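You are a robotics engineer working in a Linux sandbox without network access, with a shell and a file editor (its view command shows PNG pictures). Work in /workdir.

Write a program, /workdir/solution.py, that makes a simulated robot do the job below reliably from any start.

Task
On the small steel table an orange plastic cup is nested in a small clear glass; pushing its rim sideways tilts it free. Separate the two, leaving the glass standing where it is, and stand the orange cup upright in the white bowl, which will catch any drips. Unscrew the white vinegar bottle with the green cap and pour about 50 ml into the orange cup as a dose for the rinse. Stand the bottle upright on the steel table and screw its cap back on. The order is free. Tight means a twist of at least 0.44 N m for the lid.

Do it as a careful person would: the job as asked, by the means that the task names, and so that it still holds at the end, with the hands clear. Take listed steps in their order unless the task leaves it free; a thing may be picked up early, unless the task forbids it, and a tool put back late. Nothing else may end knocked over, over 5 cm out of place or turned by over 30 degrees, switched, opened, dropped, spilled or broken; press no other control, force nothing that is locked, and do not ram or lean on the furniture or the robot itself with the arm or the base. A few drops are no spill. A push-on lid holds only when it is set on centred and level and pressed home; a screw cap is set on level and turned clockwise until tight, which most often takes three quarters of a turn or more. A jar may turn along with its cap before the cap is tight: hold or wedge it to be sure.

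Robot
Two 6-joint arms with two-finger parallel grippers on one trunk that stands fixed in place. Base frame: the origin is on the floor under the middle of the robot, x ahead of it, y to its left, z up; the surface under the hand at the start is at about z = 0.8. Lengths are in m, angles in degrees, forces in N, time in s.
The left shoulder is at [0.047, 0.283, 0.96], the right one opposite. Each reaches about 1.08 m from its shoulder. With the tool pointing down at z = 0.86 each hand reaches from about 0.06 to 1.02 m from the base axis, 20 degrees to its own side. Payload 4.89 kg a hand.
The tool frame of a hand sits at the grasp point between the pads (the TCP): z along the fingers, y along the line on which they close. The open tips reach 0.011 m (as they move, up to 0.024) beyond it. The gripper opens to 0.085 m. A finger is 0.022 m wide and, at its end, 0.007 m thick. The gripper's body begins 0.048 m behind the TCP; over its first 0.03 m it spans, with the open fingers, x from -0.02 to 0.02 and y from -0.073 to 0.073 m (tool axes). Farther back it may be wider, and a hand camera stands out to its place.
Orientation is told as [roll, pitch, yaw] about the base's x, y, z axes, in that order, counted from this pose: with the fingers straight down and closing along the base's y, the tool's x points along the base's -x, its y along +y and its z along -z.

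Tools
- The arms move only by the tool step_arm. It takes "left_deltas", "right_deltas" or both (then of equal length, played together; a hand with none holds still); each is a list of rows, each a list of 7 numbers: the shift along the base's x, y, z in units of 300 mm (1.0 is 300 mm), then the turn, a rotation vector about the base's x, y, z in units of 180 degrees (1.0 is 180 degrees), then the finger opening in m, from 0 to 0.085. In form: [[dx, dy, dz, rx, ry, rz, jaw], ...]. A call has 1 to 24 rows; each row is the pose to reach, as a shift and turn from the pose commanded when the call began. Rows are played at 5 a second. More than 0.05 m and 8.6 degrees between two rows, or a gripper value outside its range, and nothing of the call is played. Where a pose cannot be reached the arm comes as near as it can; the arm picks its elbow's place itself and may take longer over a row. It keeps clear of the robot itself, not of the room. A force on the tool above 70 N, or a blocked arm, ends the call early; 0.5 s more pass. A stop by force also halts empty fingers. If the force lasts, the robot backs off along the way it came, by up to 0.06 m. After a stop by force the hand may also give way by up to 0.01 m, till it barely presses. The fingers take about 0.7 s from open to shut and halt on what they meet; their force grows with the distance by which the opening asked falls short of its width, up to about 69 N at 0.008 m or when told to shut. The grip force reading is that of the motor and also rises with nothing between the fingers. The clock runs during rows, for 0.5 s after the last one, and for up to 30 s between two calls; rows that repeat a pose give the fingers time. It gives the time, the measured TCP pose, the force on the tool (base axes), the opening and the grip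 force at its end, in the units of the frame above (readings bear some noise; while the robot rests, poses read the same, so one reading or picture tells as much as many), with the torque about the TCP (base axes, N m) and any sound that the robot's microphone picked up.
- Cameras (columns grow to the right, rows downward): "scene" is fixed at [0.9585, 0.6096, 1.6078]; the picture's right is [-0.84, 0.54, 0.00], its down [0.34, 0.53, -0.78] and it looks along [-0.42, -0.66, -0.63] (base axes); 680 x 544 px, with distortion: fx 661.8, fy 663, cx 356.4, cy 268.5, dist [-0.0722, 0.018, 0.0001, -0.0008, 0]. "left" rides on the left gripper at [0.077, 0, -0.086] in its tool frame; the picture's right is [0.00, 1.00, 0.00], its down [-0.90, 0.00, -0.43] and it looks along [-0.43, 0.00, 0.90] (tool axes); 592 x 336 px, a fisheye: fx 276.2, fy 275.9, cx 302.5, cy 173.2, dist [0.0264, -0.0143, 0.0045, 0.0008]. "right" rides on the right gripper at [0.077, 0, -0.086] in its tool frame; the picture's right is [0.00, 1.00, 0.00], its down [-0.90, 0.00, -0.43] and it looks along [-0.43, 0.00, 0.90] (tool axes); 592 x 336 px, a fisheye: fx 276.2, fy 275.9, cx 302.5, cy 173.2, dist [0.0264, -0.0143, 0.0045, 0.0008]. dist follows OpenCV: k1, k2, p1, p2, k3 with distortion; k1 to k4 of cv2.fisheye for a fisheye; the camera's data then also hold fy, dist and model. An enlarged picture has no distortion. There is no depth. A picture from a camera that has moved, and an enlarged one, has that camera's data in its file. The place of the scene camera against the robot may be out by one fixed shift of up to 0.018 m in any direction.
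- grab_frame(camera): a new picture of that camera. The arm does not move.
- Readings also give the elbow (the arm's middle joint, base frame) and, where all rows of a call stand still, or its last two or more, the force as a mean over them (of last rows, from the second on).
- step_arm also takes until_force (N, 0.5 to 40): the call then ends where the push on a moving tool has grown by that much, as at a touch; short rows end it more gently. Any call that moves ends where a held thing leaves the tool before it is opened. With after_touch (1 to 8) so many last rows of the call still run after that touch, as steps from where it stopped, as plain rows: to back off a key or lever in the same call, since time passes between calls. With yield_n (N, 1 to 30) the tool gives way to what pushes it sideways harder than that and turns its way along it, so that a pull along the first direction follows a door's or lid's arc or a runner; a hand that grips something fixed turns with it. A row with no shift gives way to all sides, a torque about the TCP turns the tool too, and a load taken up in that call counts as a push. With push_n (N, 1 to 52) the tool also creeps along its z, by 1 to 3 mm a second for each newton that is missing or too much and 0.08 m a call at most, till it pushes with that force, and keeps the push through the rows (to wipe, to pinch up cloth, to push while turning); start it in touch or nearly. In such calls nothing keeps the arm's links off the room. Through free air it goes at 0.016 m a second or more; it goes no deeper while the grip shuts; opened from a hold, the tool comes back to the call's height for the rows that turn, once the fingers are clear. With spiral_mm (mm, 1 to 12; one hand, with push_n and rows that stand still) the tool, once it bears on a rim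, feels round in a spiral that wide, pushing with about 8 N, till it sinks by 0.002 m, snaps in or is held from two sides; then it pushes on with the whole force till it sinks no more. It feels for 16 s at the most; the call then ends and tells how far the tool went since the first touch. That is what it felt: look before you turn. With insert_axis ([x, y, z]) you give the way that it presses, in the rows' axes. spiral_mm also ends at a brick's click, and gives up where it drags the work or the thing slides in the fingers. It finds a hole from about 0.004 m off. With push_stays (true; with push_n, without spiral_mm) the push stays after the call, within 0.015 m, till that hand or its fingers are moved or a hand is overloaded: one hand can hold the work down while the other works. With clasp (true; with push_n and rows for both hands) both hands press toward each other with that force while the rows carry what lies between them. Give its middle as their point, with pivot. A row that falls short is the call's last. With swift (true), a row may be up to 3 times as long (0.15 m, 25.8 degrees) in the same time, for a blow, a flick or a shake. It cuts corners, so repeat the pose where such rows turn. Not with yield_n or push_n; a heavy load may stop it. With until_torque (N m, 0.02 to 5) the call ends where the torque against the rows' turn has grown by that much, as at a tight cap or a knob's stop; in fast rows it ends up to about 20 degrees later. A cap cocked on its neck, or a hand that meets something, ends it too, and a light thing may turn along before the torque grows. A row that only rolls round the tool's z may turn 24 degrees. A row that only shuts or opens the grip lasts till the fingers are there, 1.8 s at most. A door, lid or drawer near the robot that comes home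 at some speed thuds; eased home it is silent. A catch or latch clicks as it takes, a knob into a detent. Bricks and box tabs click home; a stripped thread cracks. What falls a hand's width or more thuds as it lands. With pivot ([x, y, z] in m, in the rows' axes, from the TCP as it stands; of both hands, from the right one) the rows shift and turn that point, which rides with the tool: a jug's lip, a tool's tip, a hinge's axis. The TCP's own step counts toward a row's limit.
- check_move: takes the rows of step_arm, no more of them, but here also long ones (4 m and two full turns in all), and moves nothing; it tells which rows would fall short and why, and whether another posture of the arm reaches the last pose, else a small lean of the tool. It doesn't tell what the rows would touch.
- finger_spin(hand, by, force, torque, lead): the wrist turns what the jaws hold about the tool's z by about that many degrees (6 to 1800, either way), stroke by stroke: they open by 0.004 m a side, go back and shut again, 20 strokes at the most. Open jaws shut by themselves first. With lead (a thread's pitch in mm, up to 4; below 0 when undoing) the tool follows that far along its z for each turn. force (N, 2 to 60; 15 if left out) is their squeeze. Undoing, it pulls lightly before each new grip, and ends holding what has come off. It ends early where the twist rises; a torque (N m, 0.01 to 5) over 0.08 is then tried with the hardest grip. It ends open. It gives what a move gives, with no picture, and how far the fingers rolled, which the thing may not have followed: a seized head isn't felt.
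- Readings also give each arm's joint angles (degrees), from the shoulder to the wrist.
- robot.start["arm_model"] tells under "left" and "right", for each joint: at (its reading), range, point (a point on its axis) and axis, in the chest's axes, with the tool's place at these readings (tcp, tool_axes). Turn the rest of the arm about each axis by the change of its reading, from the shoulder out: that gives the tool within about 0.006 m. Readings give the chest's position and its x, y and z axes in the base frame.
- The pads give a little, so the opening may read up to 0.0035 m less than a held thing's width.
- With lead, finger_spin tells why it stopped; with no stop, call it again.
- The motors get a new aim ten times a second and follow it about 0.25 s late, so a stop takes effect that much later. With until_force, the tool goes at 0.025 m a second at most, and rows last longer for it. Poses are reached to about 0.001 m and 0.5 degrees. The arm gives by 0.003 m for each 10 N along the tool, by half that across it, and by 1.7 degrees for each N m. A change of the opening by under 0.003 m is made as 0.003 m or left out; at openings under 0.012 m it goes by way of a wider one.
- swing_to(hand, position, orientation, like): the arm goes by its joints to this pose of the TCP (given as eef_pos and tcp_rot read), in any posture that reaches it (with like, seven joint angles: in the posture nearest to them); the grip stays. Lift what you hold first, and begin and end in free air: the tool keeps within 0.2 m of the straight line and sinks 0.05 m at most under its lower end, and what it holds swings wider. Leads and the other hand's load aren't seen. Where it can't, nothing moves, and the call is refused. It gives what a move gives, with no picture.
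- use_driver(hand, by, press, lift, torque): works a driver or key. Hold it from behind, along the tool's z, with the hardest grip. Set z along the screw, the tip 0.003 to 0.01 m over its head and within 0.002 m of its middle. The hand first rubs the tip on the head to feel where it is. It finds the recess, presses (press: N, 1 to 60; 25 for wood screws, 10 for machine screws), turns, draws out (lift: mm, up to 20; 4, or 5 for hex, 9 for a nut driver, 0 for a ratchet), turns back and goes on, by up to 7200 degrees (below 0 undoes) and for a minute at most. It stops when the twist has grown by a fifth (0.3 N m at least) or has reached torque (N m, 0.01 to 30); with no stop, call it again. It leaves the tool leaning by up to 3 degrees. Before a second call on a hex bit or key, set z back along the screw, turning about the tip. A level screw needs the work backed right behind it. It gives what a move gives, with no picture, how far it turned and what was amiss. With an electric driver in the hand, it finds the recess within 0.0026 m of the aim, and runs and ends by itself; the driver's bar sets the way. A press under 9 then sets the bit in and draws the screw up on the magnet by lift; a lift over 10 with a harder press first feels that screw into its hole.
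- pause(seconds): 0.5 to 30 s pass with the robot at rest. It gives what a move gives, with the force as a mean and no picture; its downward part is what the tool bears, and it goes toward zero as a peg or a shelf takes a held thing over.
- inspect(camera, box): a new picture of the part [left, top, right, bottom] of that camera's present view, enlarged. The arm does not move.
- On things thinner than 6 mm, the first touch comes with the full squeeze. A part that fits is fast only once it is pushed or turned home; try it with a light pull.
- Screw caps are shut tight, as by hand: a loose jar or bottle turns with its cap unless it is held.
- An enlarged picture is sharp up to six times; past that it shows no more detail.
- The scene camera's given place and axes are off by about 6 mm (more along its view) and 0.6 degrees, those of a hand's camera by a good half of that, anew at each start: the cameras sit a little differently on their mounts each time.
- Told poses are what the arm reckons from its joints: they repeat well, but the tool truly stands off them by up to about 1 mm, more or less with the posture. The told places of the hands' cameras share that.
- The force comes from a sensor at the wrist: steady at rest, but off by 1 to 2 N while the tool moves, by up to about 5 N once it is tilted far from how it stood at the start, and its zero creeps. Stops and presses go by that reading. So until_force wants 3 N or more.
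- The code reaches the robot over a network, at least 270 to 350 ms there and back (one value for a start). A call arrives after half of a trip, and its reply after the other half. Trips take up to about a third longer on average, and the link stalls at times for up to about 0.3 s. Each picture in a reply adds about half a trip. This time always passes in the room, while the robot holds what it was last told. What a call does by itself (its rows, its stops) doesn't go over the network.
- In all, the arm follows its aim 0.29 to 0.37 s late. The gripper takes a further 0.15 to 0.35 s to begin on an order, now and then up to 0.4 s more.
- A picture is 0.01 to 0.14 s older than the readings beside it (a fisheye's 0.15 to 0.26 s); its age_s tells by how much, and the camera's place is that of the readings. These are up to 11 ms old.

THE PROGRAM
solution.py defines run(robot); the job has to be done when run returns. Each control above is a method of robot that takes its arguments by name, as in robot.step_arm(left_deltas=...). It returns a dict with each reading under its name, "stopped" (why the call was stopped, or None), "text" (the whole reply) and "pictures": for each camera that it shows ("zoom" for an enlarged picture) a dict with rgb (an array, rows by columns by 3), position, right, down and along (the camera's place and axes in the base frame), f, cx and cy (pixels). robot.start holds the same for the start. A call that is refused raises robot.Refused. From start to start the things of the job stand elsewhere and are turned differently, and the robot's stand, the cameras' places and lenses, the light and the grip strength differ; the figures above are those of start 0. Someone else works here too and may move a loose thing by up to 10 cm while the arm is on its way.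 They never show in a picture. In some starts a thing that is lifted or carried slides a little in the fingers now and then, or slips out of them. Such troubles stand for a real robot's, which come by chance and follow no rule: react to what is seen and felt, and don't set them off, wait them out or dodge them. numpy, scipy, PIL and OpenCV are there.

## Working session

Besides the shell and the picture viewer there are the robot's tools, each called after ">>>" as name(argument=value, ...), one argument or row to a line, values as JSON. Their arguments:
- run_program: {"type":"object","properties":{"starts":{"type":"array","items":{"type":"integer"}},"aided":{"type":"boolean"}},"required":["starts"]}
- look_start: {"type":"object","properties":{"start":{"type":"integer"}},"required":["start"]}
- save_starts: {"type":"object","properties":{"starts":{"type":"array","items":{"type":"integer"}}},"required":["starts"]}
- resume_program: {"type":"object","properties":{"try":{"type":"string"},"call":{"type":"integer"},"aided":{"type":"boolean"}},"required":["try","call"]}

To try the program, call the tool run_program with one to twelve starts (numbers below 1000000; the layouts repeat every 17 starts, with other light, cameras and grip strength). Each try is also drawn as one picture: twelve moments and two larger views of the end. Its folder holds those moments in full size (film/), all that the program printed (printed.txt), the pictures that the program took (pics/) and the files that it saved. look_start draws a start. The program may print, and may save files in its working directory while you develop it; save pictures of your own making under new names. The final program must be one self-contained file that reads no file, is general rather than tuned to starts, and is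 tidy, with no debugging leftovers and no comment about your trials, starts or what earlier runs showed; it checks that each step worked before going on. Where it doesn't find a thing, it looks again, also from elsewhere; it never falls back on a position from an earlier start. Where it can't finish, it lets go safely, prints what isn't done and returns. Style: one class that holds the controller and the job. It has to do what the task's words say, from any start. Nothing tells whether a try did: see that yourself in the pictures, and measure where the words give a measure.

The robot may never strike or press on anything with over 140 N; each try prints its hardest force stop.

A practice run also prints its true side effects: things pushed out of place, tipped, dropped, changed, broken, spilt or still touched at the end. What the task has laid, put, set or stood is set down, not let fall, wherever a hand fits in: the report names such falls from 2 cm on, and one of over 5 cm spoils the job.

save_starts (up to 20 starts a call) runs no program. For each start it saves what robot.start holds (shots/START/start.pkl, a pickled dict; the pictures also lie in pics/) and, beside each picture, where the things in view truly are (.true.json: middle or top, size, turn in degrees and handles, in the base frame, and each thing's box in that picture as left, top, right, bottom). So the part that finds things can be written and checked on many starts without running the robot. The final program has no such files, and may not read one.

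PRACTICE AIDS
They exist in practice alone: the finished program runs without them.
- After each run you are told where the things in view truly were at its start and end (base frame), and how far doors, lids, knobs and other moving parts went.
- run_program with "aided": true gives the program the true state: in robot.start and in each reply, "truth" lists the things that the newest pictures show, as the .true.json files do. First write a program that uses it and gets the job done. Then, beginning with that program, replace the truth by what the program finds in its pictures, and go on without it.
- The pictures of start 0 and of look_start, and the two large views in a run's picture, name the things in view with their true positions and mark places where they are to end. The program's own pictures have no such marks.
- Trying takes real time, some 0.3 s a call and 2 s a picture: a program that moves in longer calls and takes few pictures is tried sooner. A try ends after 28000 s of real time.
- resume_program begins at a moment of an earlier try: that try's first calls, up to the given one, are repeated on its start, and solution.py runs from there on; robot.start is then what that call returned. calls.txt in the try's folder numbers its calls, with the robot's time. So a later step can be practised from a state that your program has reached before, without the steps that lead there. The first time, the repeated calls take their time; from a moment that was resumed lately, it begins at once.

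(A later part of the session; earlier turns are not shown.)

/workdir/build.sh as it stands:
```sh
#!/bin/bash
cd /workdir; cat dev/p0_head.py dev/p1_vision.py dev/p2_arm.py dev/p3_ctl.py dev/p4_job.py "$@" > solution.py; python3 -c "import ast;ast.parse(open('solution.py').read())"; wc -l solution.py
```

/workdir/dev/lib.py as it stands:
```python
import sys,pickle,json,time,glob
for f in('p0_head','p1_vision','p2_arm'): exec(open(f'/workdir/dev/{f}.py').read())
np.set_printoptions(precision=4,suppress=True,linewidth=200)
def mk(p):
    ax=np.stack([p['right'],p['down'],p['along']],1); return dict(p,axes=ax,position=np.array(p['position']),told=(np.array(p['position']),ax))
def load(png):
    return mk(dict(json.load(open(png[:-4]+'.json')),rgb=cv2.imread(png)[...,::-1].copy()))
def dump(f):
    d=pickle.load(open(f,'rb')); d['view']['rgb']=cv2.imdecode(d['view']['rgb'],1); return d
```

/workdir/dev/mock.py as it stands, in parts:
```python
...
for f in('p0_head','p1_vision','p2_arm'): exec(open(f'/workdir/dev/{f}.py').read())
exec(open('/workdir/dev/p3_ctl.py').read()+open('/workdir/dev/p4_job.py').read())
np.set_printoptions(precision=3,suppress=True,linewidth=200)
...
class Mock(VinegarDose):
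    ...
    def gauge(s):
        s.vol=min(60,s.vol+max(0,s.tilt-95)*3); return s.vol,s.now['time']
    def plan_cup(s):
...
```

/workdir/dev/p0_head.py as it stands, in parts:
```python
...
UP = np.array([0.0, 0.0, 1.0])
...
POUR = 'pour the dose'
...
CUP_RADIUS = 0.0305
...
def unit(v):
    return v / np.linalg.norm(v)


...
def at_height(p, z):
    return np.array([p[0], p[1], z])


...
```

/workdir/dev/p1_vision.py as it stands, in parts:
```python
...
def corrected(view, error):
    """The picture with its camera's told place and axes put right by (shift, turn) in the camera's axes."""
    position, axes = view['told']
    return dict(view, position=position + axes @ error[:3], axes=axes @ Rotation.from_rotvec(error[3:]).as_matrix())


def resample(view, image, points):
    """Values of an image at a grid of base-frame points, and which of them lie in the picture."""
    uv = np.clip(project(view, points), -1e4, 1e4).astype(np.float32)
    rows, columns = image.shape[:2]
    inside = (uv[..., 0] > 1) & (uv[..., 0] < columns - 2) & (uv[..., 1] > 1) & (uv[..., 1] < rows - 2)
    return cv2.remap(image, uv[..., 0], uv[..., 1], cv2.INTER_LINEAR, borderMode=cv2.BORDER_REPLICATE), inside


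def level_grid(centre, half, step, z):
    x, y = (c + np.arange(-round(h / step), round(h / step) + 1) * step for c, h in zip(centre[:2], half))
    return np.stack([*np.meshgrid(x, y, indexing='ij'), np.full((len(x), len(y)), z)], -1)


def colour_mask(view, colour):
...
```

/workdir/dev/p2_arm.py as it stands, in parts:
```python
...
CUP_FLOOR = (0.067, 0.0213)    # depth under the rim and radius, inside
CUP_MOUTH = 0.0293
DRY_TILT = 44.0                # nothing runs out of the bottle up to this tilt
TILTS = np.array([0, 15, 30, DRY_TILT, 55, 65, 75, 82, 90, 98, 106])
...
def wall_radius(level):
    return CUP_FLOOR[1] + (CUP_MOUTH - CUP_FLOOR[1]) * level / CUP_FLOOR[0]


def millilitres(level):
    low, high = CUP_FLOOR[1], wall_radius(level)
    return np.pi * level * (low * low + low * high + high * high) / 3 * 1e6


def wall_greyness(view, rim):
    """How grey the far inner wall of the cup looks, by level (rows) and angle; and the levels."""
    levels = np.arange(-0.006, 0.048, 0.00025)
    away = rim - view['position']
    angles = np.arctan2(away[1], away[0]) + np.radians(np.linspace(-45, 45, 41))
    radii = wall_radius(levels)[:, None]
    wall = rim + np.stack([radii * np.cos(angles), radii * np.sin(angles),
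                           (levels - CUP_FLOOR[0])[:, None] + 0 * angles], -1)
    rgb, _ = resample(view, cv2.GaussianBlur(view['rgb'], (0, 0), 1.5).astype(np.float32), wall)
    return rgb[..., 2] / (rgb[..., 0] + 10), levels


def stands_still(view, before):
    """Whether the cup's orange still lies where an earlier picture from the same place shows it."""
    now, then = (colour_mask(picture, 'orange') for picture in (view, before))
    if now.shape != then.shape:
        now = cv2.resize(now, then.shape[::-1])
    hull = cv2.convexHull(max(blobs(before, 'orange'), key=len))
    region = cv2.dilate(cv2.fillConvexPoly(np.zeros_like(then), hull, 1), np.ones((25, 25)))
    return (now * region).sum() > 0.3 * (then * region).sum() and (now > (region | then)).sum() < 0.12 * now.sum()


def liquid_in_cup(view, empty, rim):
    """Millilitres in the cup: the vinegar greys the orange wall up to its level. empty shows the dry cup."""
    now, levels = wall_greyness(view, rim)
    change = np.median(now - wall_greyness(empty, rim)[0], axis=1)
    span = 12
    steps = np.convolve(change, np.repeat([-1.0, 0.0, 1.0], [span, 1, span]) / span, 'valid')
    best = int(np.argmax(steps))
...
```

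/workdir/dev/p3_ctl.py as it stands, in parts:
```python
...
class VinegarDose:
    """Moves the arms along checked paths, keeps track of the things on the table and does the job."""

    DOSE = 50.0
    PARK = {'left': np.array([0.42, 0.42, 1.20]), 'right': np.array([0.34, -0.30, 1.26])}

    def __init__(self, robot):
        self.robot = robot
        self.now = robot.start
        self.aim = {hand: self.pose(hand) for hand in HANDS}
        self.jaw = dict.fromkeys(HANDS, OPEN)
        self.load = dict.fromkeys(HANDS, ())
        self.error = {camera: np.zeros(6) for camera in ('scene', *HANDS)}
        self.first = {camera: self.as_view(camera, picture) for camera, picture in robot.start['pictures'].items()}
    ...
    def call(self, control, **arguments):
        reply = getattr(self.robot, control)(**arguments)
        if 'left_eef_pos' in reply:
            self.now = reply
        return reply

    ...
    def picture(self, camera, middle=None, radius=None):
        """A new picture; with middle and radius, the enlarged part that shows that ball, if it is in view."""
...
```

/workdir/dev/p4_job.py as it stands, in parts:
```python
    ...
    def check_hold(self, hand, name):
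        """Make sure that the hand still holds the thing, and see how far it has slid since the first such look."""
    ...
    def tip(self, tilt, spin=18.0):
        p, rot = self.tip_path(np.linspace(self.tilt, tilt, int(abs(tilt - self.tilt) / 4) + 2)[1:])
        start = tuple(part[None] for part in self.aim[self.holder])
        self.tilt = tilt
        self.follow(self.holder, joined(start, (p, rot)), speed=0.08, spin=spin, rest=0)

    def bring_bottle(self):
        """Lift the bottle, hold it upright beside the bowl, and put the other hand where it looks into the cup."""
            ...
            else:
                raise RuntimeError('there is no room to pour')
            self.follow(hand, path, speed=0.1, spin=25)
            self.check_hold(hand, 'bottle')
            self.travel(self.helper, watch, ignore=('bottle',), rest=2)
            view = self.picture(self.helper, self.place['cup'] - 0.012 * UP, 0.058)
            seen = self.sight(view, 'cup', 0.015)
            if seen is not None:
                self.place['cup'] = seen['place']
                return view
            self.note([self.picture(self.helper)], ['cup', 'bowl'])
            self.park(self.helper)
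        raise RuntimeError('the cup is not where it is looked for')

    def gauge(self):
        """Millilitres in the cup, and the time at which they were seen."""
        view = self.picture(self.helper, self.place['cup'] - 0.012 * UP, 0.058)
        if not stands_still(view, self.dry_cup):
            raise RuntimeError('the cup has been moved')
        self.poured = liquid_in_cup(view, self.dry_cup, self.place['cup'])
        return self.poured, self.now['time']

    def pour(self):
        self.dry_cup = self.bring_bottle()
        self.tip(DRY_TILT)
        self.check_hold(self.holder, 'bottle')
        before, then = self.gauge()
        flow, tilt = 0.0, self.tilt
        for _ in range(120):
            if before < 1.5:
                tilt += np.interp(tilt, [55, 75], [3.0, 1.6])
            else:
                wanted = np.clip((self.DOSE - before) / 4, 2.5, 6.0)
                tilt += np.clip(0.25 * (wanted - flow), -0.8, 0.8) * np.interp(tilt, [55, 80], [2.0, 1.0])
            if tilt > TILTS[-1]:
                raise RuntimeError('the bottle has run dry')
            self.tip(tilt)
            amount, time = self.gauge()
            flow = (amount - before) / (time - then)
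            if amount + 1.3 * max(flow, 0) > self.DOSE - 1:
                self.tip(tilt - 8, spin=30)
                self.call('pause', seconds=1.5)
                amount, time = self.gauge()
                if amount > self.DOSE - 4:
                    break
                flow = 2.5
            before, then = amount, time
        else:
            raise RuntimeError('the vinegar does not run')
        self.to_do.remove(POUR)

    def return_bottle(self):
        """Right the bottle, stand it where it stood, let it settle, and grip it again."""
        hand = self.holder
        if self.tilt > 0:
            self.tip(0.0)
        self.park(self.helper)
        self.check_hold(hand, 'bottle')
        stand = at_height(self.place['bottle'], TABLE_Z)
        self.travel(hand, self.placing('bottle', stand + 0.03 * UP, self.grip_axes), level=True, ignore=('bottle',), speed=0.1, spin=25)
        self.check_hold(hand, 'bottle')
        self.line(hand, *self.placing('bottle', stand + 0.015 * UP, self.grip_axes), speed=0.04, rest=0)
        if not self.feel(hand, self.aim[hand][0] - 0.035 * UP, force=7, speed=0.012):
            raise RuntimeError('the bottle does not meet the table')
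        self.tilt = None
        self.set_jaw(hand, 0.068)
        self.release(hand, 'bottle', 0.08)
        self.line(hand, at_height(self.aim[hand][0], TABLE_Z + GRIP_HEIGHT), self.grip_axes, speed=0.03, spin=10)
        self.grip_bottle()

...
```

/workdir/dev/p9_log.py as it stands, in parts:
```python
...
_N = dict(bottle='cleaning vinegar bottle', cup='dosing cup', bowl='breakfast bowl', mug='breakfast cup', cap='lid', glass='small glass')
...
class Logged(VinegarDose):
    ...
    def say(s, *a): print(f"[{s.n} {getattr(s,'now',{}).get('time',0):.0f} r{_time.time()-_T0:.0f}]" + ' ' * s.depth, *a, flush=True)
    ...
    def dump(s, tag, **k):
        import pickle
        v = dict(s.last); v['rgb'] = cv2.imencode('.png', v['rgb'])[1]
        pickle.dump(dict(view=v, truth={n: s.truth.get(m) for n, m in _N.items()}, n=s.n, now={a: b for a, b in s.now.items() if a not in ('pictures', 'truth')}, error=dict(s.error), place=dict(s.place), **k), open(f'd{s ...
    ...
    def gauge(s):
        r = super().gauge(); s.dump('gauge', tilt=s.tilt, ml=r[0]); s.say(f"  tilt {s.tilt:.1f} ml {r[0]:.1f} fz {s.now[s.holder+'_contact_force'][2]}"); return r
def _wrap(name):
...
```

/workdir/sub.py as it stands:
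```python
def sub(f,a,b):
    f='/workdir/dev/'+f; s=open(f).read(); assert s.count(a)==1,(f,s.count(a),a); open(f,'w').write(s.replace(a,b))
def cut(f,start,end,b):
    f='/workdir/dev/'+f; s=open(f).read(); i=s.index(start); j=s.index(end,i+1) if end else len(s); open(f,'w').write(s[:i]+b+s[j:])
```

View /tmp/m.png

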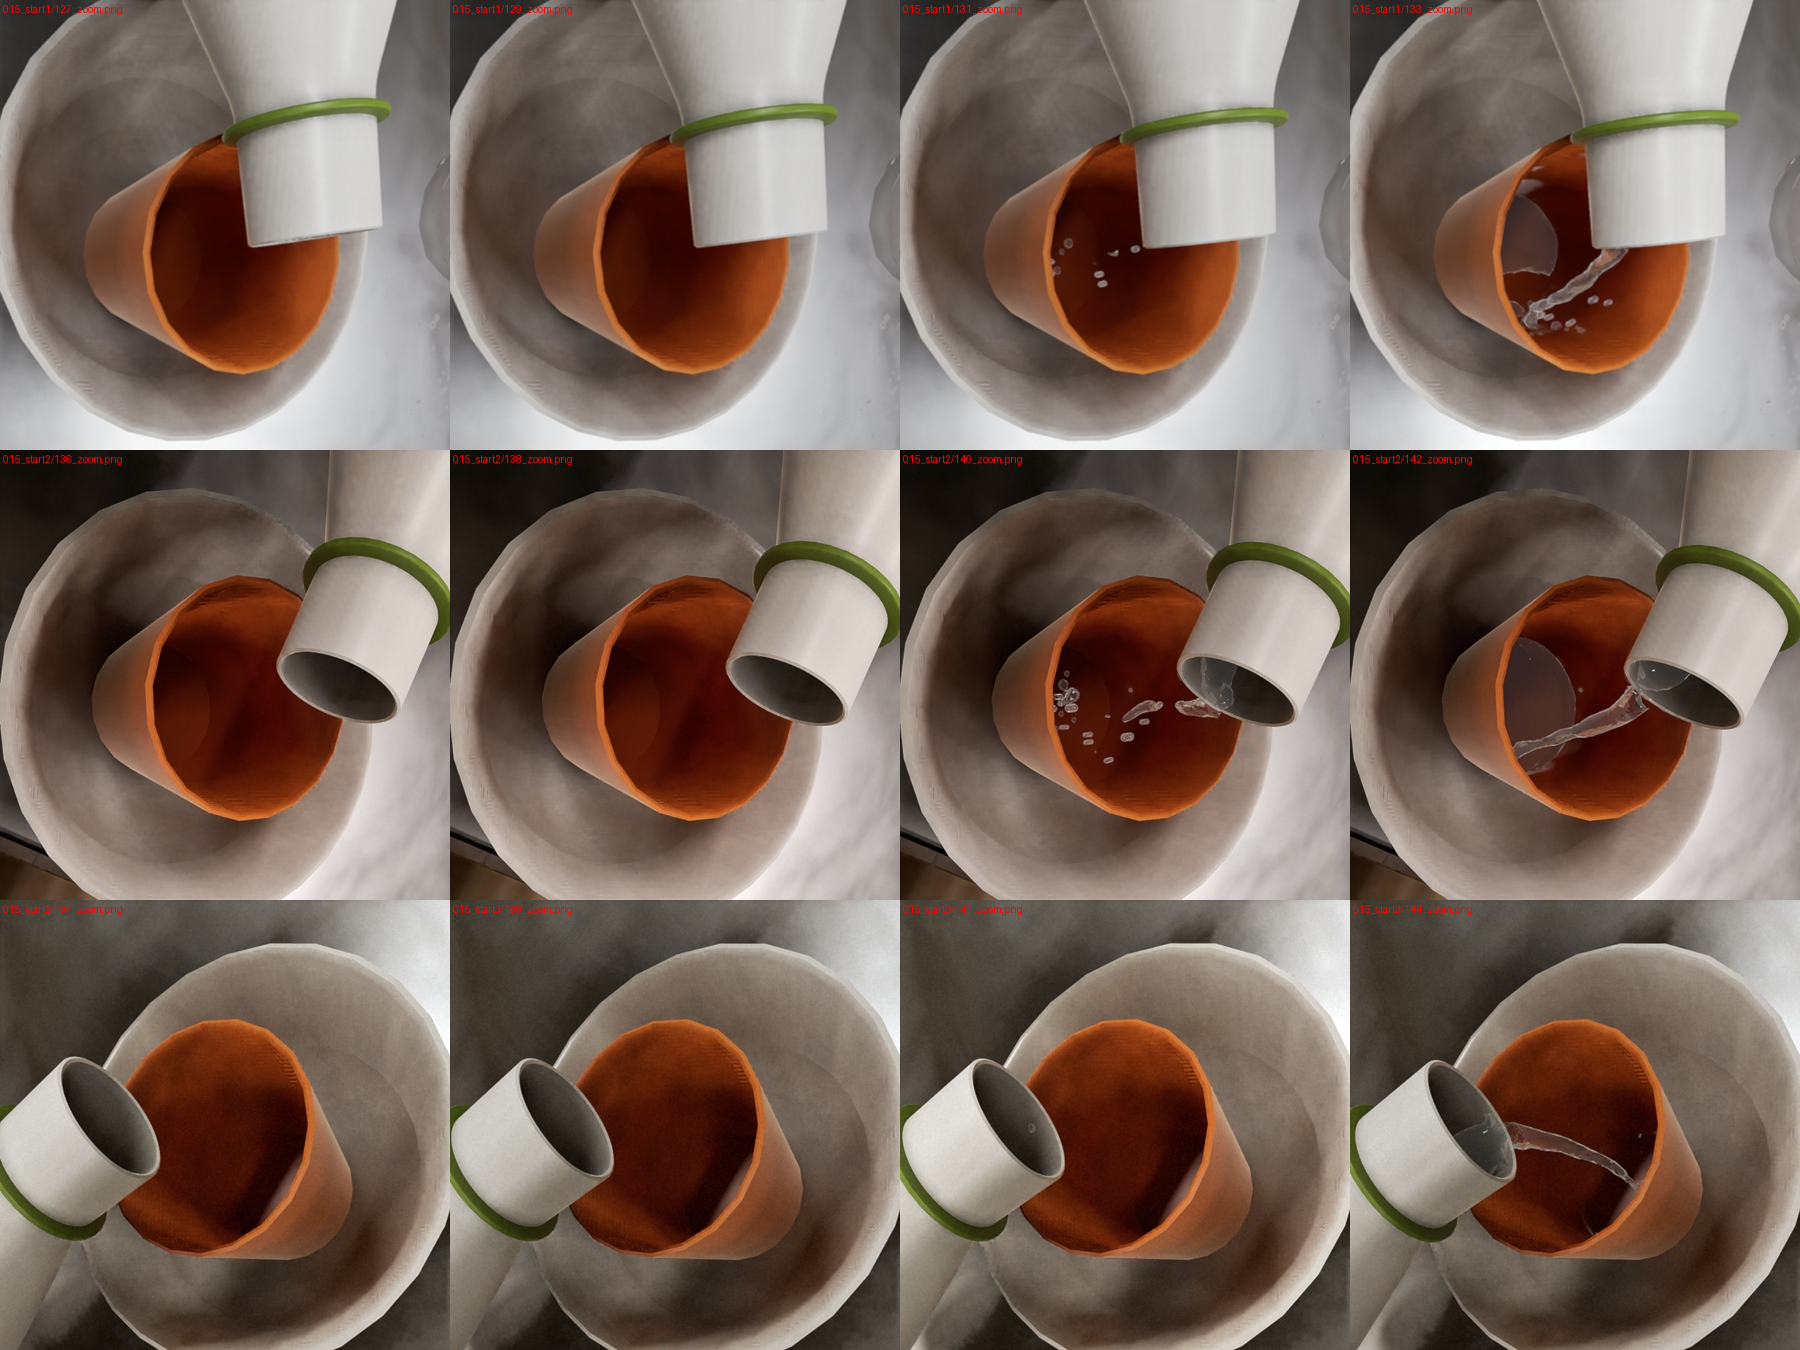

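```bash
cd /workdir && python3 - <<'EOF'
from sub import *
cut('p2_arm.py','def wall_greyness(',None,'''def wall_greyness(view, rim):
    """How grey the far inner wall of the cup looks, by level (rows) and angle."""
    away = rim - view['position']
    angles = np.arctan2(away[1], away[0]) + np.radians(np.linspace(-50, 50, 61))
    radii = wall_radius(LEVELS)[:, None]
    wall = rim + np.stack([radii * np.cos(angles), radii * np.sin(angles),
                           (LEVELS - CUP_FLOOR[0])[:, None] + 0 * angles], -1)
    rgb, _ = resample(view, cv2.GaussianBlur(view['rgb'], (0, 0), 1.5).astype(np.float32), wall)
    return rgb[..., 2] / (rgb[..., 0] + 10)


def liquid_in_cup(view, dry, rim):
    """Millilitres in the cup, 1 for its first drops: the vinegar greys the orange wall. dry shows the empty cup."""
    change = wall_greyness(view, rim) - wall_greyness(dry, rim)
    wet = change > max(0.1, 0.45 * np.median(change[LEVELS < 0]))
    gap = np.cumsum(~wet & (LEVELS > -0.002)[:, None], axis=0) > 3
    level = np.percentile(LEVELS[np.where(gap.any(0), gap.argmax(0), len(LEVELS)) - 4], 35)
    return max(float(millilitres(level)), float(wet[LEVELS < 0.015].mean() > 0.01))


def stands_still(view, dry, rim):
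    """Whether the cup's orange still lies where it does in the picture dry."""
    grid = level_grid(rim, (0.05, 0.05), 0.001, rim[2])
    now, then = (resample(picture, colour_mask(picture, 'orange'), grid)[0] for picture in (view, dry))
    from_middle = np.linalg.norm(grid - rim, axis=-1)
    beyond = (from_middle > CUP_RADIUS + 0.003) & ((grid - rim) @ at_height(unit(rim - view['position']), 0) > -0.005)
    return now[from_middle < CUP_RADIUS].mean() > 0.25 and (now > then)[beyond].mean() < 0.04
''')
sub('p2_arm.py','''DRY_TILT = 44.0 ''','''LEVELS = np.arange(-0.008, 0.05, 0.00025)
DRY_TILT = 44.0 ''')
cut('p4_job.py','    def gauge(','    def return_bottle(','''    def gauge(self):
        """Look how much is in the cup."""
        view = self.picture(self.helper, self.place['cup'] - 0.012 * UP, 0.058)
        if not stands_still(view, self.dry_cup, self.place['cup']):
            raise RuntimeError('the cup has been moved')
        self.poured = liquid_in_cup(view, self.dry_cup, self.place['cup'])

    def let_run(self):
        """Tip the bottle until a thin stream runs, and keep it thin until the dose is all but in the cup."""
        seen, steady = [], self.now['time']
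        for _ in range(200):
            self.gauge()
            now = self.now['time']
            seen = [entry for entry in seen[:-1] if entry[0] > now - 1.5] + seen[-1:] + [(now, self.poured)]
            flow = np.polyfit(*np.transpose(seen), 1)[0] if len(seen) > 1 else 0.0
            if self.poured + self.RUN_ON * max(flow, 0.0) >= self.DOSE:
                return
            wanted = np.interp(self.poured, [25, 45], [3.5, 1.5])
            step = np.interp(self.tilt, [55, 78], [3.0, 1.4])
            if self.poured == 0:
                change = step
            elif now > steady + 1.5 and flow < wanted:
                change = step * (0.6 if flow < 0.5 else 0.3)
            elif now > steady + 0.5 and flow > 2 * wanted + 2:
                change = -0.5 * step
            else:
                continue
            if self.tilt + change > TILTS[-1]:
                raise RuntimeError('the bottle has run dry')
            self.tip(self.tilt + change)
            steady = self.now['time']
        raise RuntimeError('the vinegar does not run')

    def pour(self):
        self.dry_cup = self.bring_bottle()
        self.tip(DRY_TILT)
        self.check_hold(self.holder, 'bottle')
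        while self.poured < self.DOSE - 4:
            self.let_run()
            running = self.tilt
            self.tip(running - 8, spin=30)
            self.call('pause', seconds=1.5)
            self.gauge()
            if self.poured < self.DOSE - 4:
                self.tip(running - 1.5, spin=6)
        self.to_do.remove(POUR)

''')
sub('p3_ctl.py','''    DOSE = 50.0
''','''    DOSE = 50.0
    RUN_ON = 1.2    # seconds for which the stream goes on after a picture that calls for a stop
''')
sub('p4_job.py','''                self.place['cup'] = seen['place']
                return view
''','''                self.place['cup'] = seen['place']
                return view
''')
sub('p9_log.py','''s.dump('gauge', tilt=s.tilt, ml=r[0]); s.say(f"  tilt {s.tilt:.1f} ml {r[0]:.1f} fz {s.now[s.holder+'_contact_force'][2]}"); return r''','''s.dump('gauge', tilt=s.tilt, ml=s.poured); s.say(f"  t {s.now['time']:.1f} tilt {s.tilt:.1f} ml {s.poured:.1f} fz {s.now[s.holder+'_contact_force'][2]} true tilt {s.truth[_N['bottle']]['tilt']}")''')
sub('mock.py','''s.vol=min(60,s.vol+max(0,s.tilt-95)*3); return s.vol,s.now['time']''','''s.vol=min(52,s.vol+max(0,s.tilt-95)*3); s.poured=s.vol; s.call('pause',seconds=0)''')
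EOF
cat > /tmp/t4.py <<'EOF'
exec(open('/workdir/dev/lib.py').read())
for S in range(4):
    fs=sorted(glob.glob(f'/workdir/runs/015_start{S}/pics/*_zoom.png'))
    g=sorted(glob.glob(f'/workdir/runs/015_start{S}/d*_gauge.pkl')); d=dump(g[0]); n=len(g); rim=d['place']['cup']
    dry=corrected(load(fs[-n-3]),d['error']['right'])
    print(S,[(int(stands_still(v,dry,rim)),round(liquid_in_cup(v,dry,rim),1)) for v in [corrected(load(f),d['error']['right']) for f in fs[-n-1:]]])
    print([stands_still(dict(dry,rgb=np.roll(dry['rgb'],k,ax)),dry,rim) for k in (50,-50) for ax in (0,1)])
EOF
python3 /tmp/t4.py; OMP_NUM_THREADS=1 python3 dev/mock.py 0 1; ./build.sh dev/p9_log.py
```

```text
0 [(1, 0.0), (1, 0.0), (1, 0.0), (1, 0.0), (1, 0.0), (1, 0.0), (1, 0.0), (1, 0.0), (1, 0.0), (1, 0.0), (1, 0.0), (1, 0.0), (1, 0.0), (1, 0.0), (1, 0.0), (1, 0.0)]
[np.True_, np.True_, np.False_, np.False_]
1 [(1, 0.0), (1, 0.0), (1, 0.0), (1, 0.0), (1, 0.0), (1, 0.0), (1, 0.0), (1, 0.0), (1, 0.0), (1, 0.0), (1, 0.0), (1, 0.0), (1, 0.0), (1, 0.0), (1, 0.0), (1, 0.0), (1, 0.0), (1, 0.0), (1, 0.0), (1, 1.0), (1, 5.1)]
[np.False_, np.False_, np.False_, np.True_]
2 [(1, 0.0), (1, 0.0), (1, 0.0), (1, 0.0), (1, 0.0), (1, 0.0), (1, 0.0), (1, 0.0), (1, 0.0), (1, 0.0), (1, 0.0), (1, 0.0), (1, 0.0), (1, 0.0), (1, 0.0), (1, 0.0), (1, 0.0), (1, 0.0), (1, 0.0), (1, 0.0), (1, 0.0), (1, 1.0), (1, 15.9)]
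[np.False_, np.False_, np.False_, np.True_]
3 [(1, 0.0), (1, 0.0), (1, 0.0), (1, 0.0), (1, 0.0), (1, 0.0), (1, 0.0), (1, 0.0), (1, 0.0), (1, 0.0), (1, 0.0), (1, 0.0), (1, 0.0), (1, 0.0), (1, 0.0), (1, 0.0), (1, 0.0), (1, 0.0), (1, 0.0), (1, 0.0), (1, 1.0)]
[np.False_, np.True_, np.False_, np.False_]
0 None  B [0.593 0.033] W [0.426 0.132] C [0.74 0.16] ok | cup:l lean 0 bot:l w-1 az 10 dip 5 (1.5s) to 75 az 5 | t 362 calls 193 cpu 4
1 None  B [0.316 0.163] W [0.582 0.14 ] C [0.74  0.211] ok | cup:l lean 0 bot:l w1 az -110 dip 5 (1.4s) to 315 az -115 | t 355 calls 190 cpu 3
1554 solution.py
```

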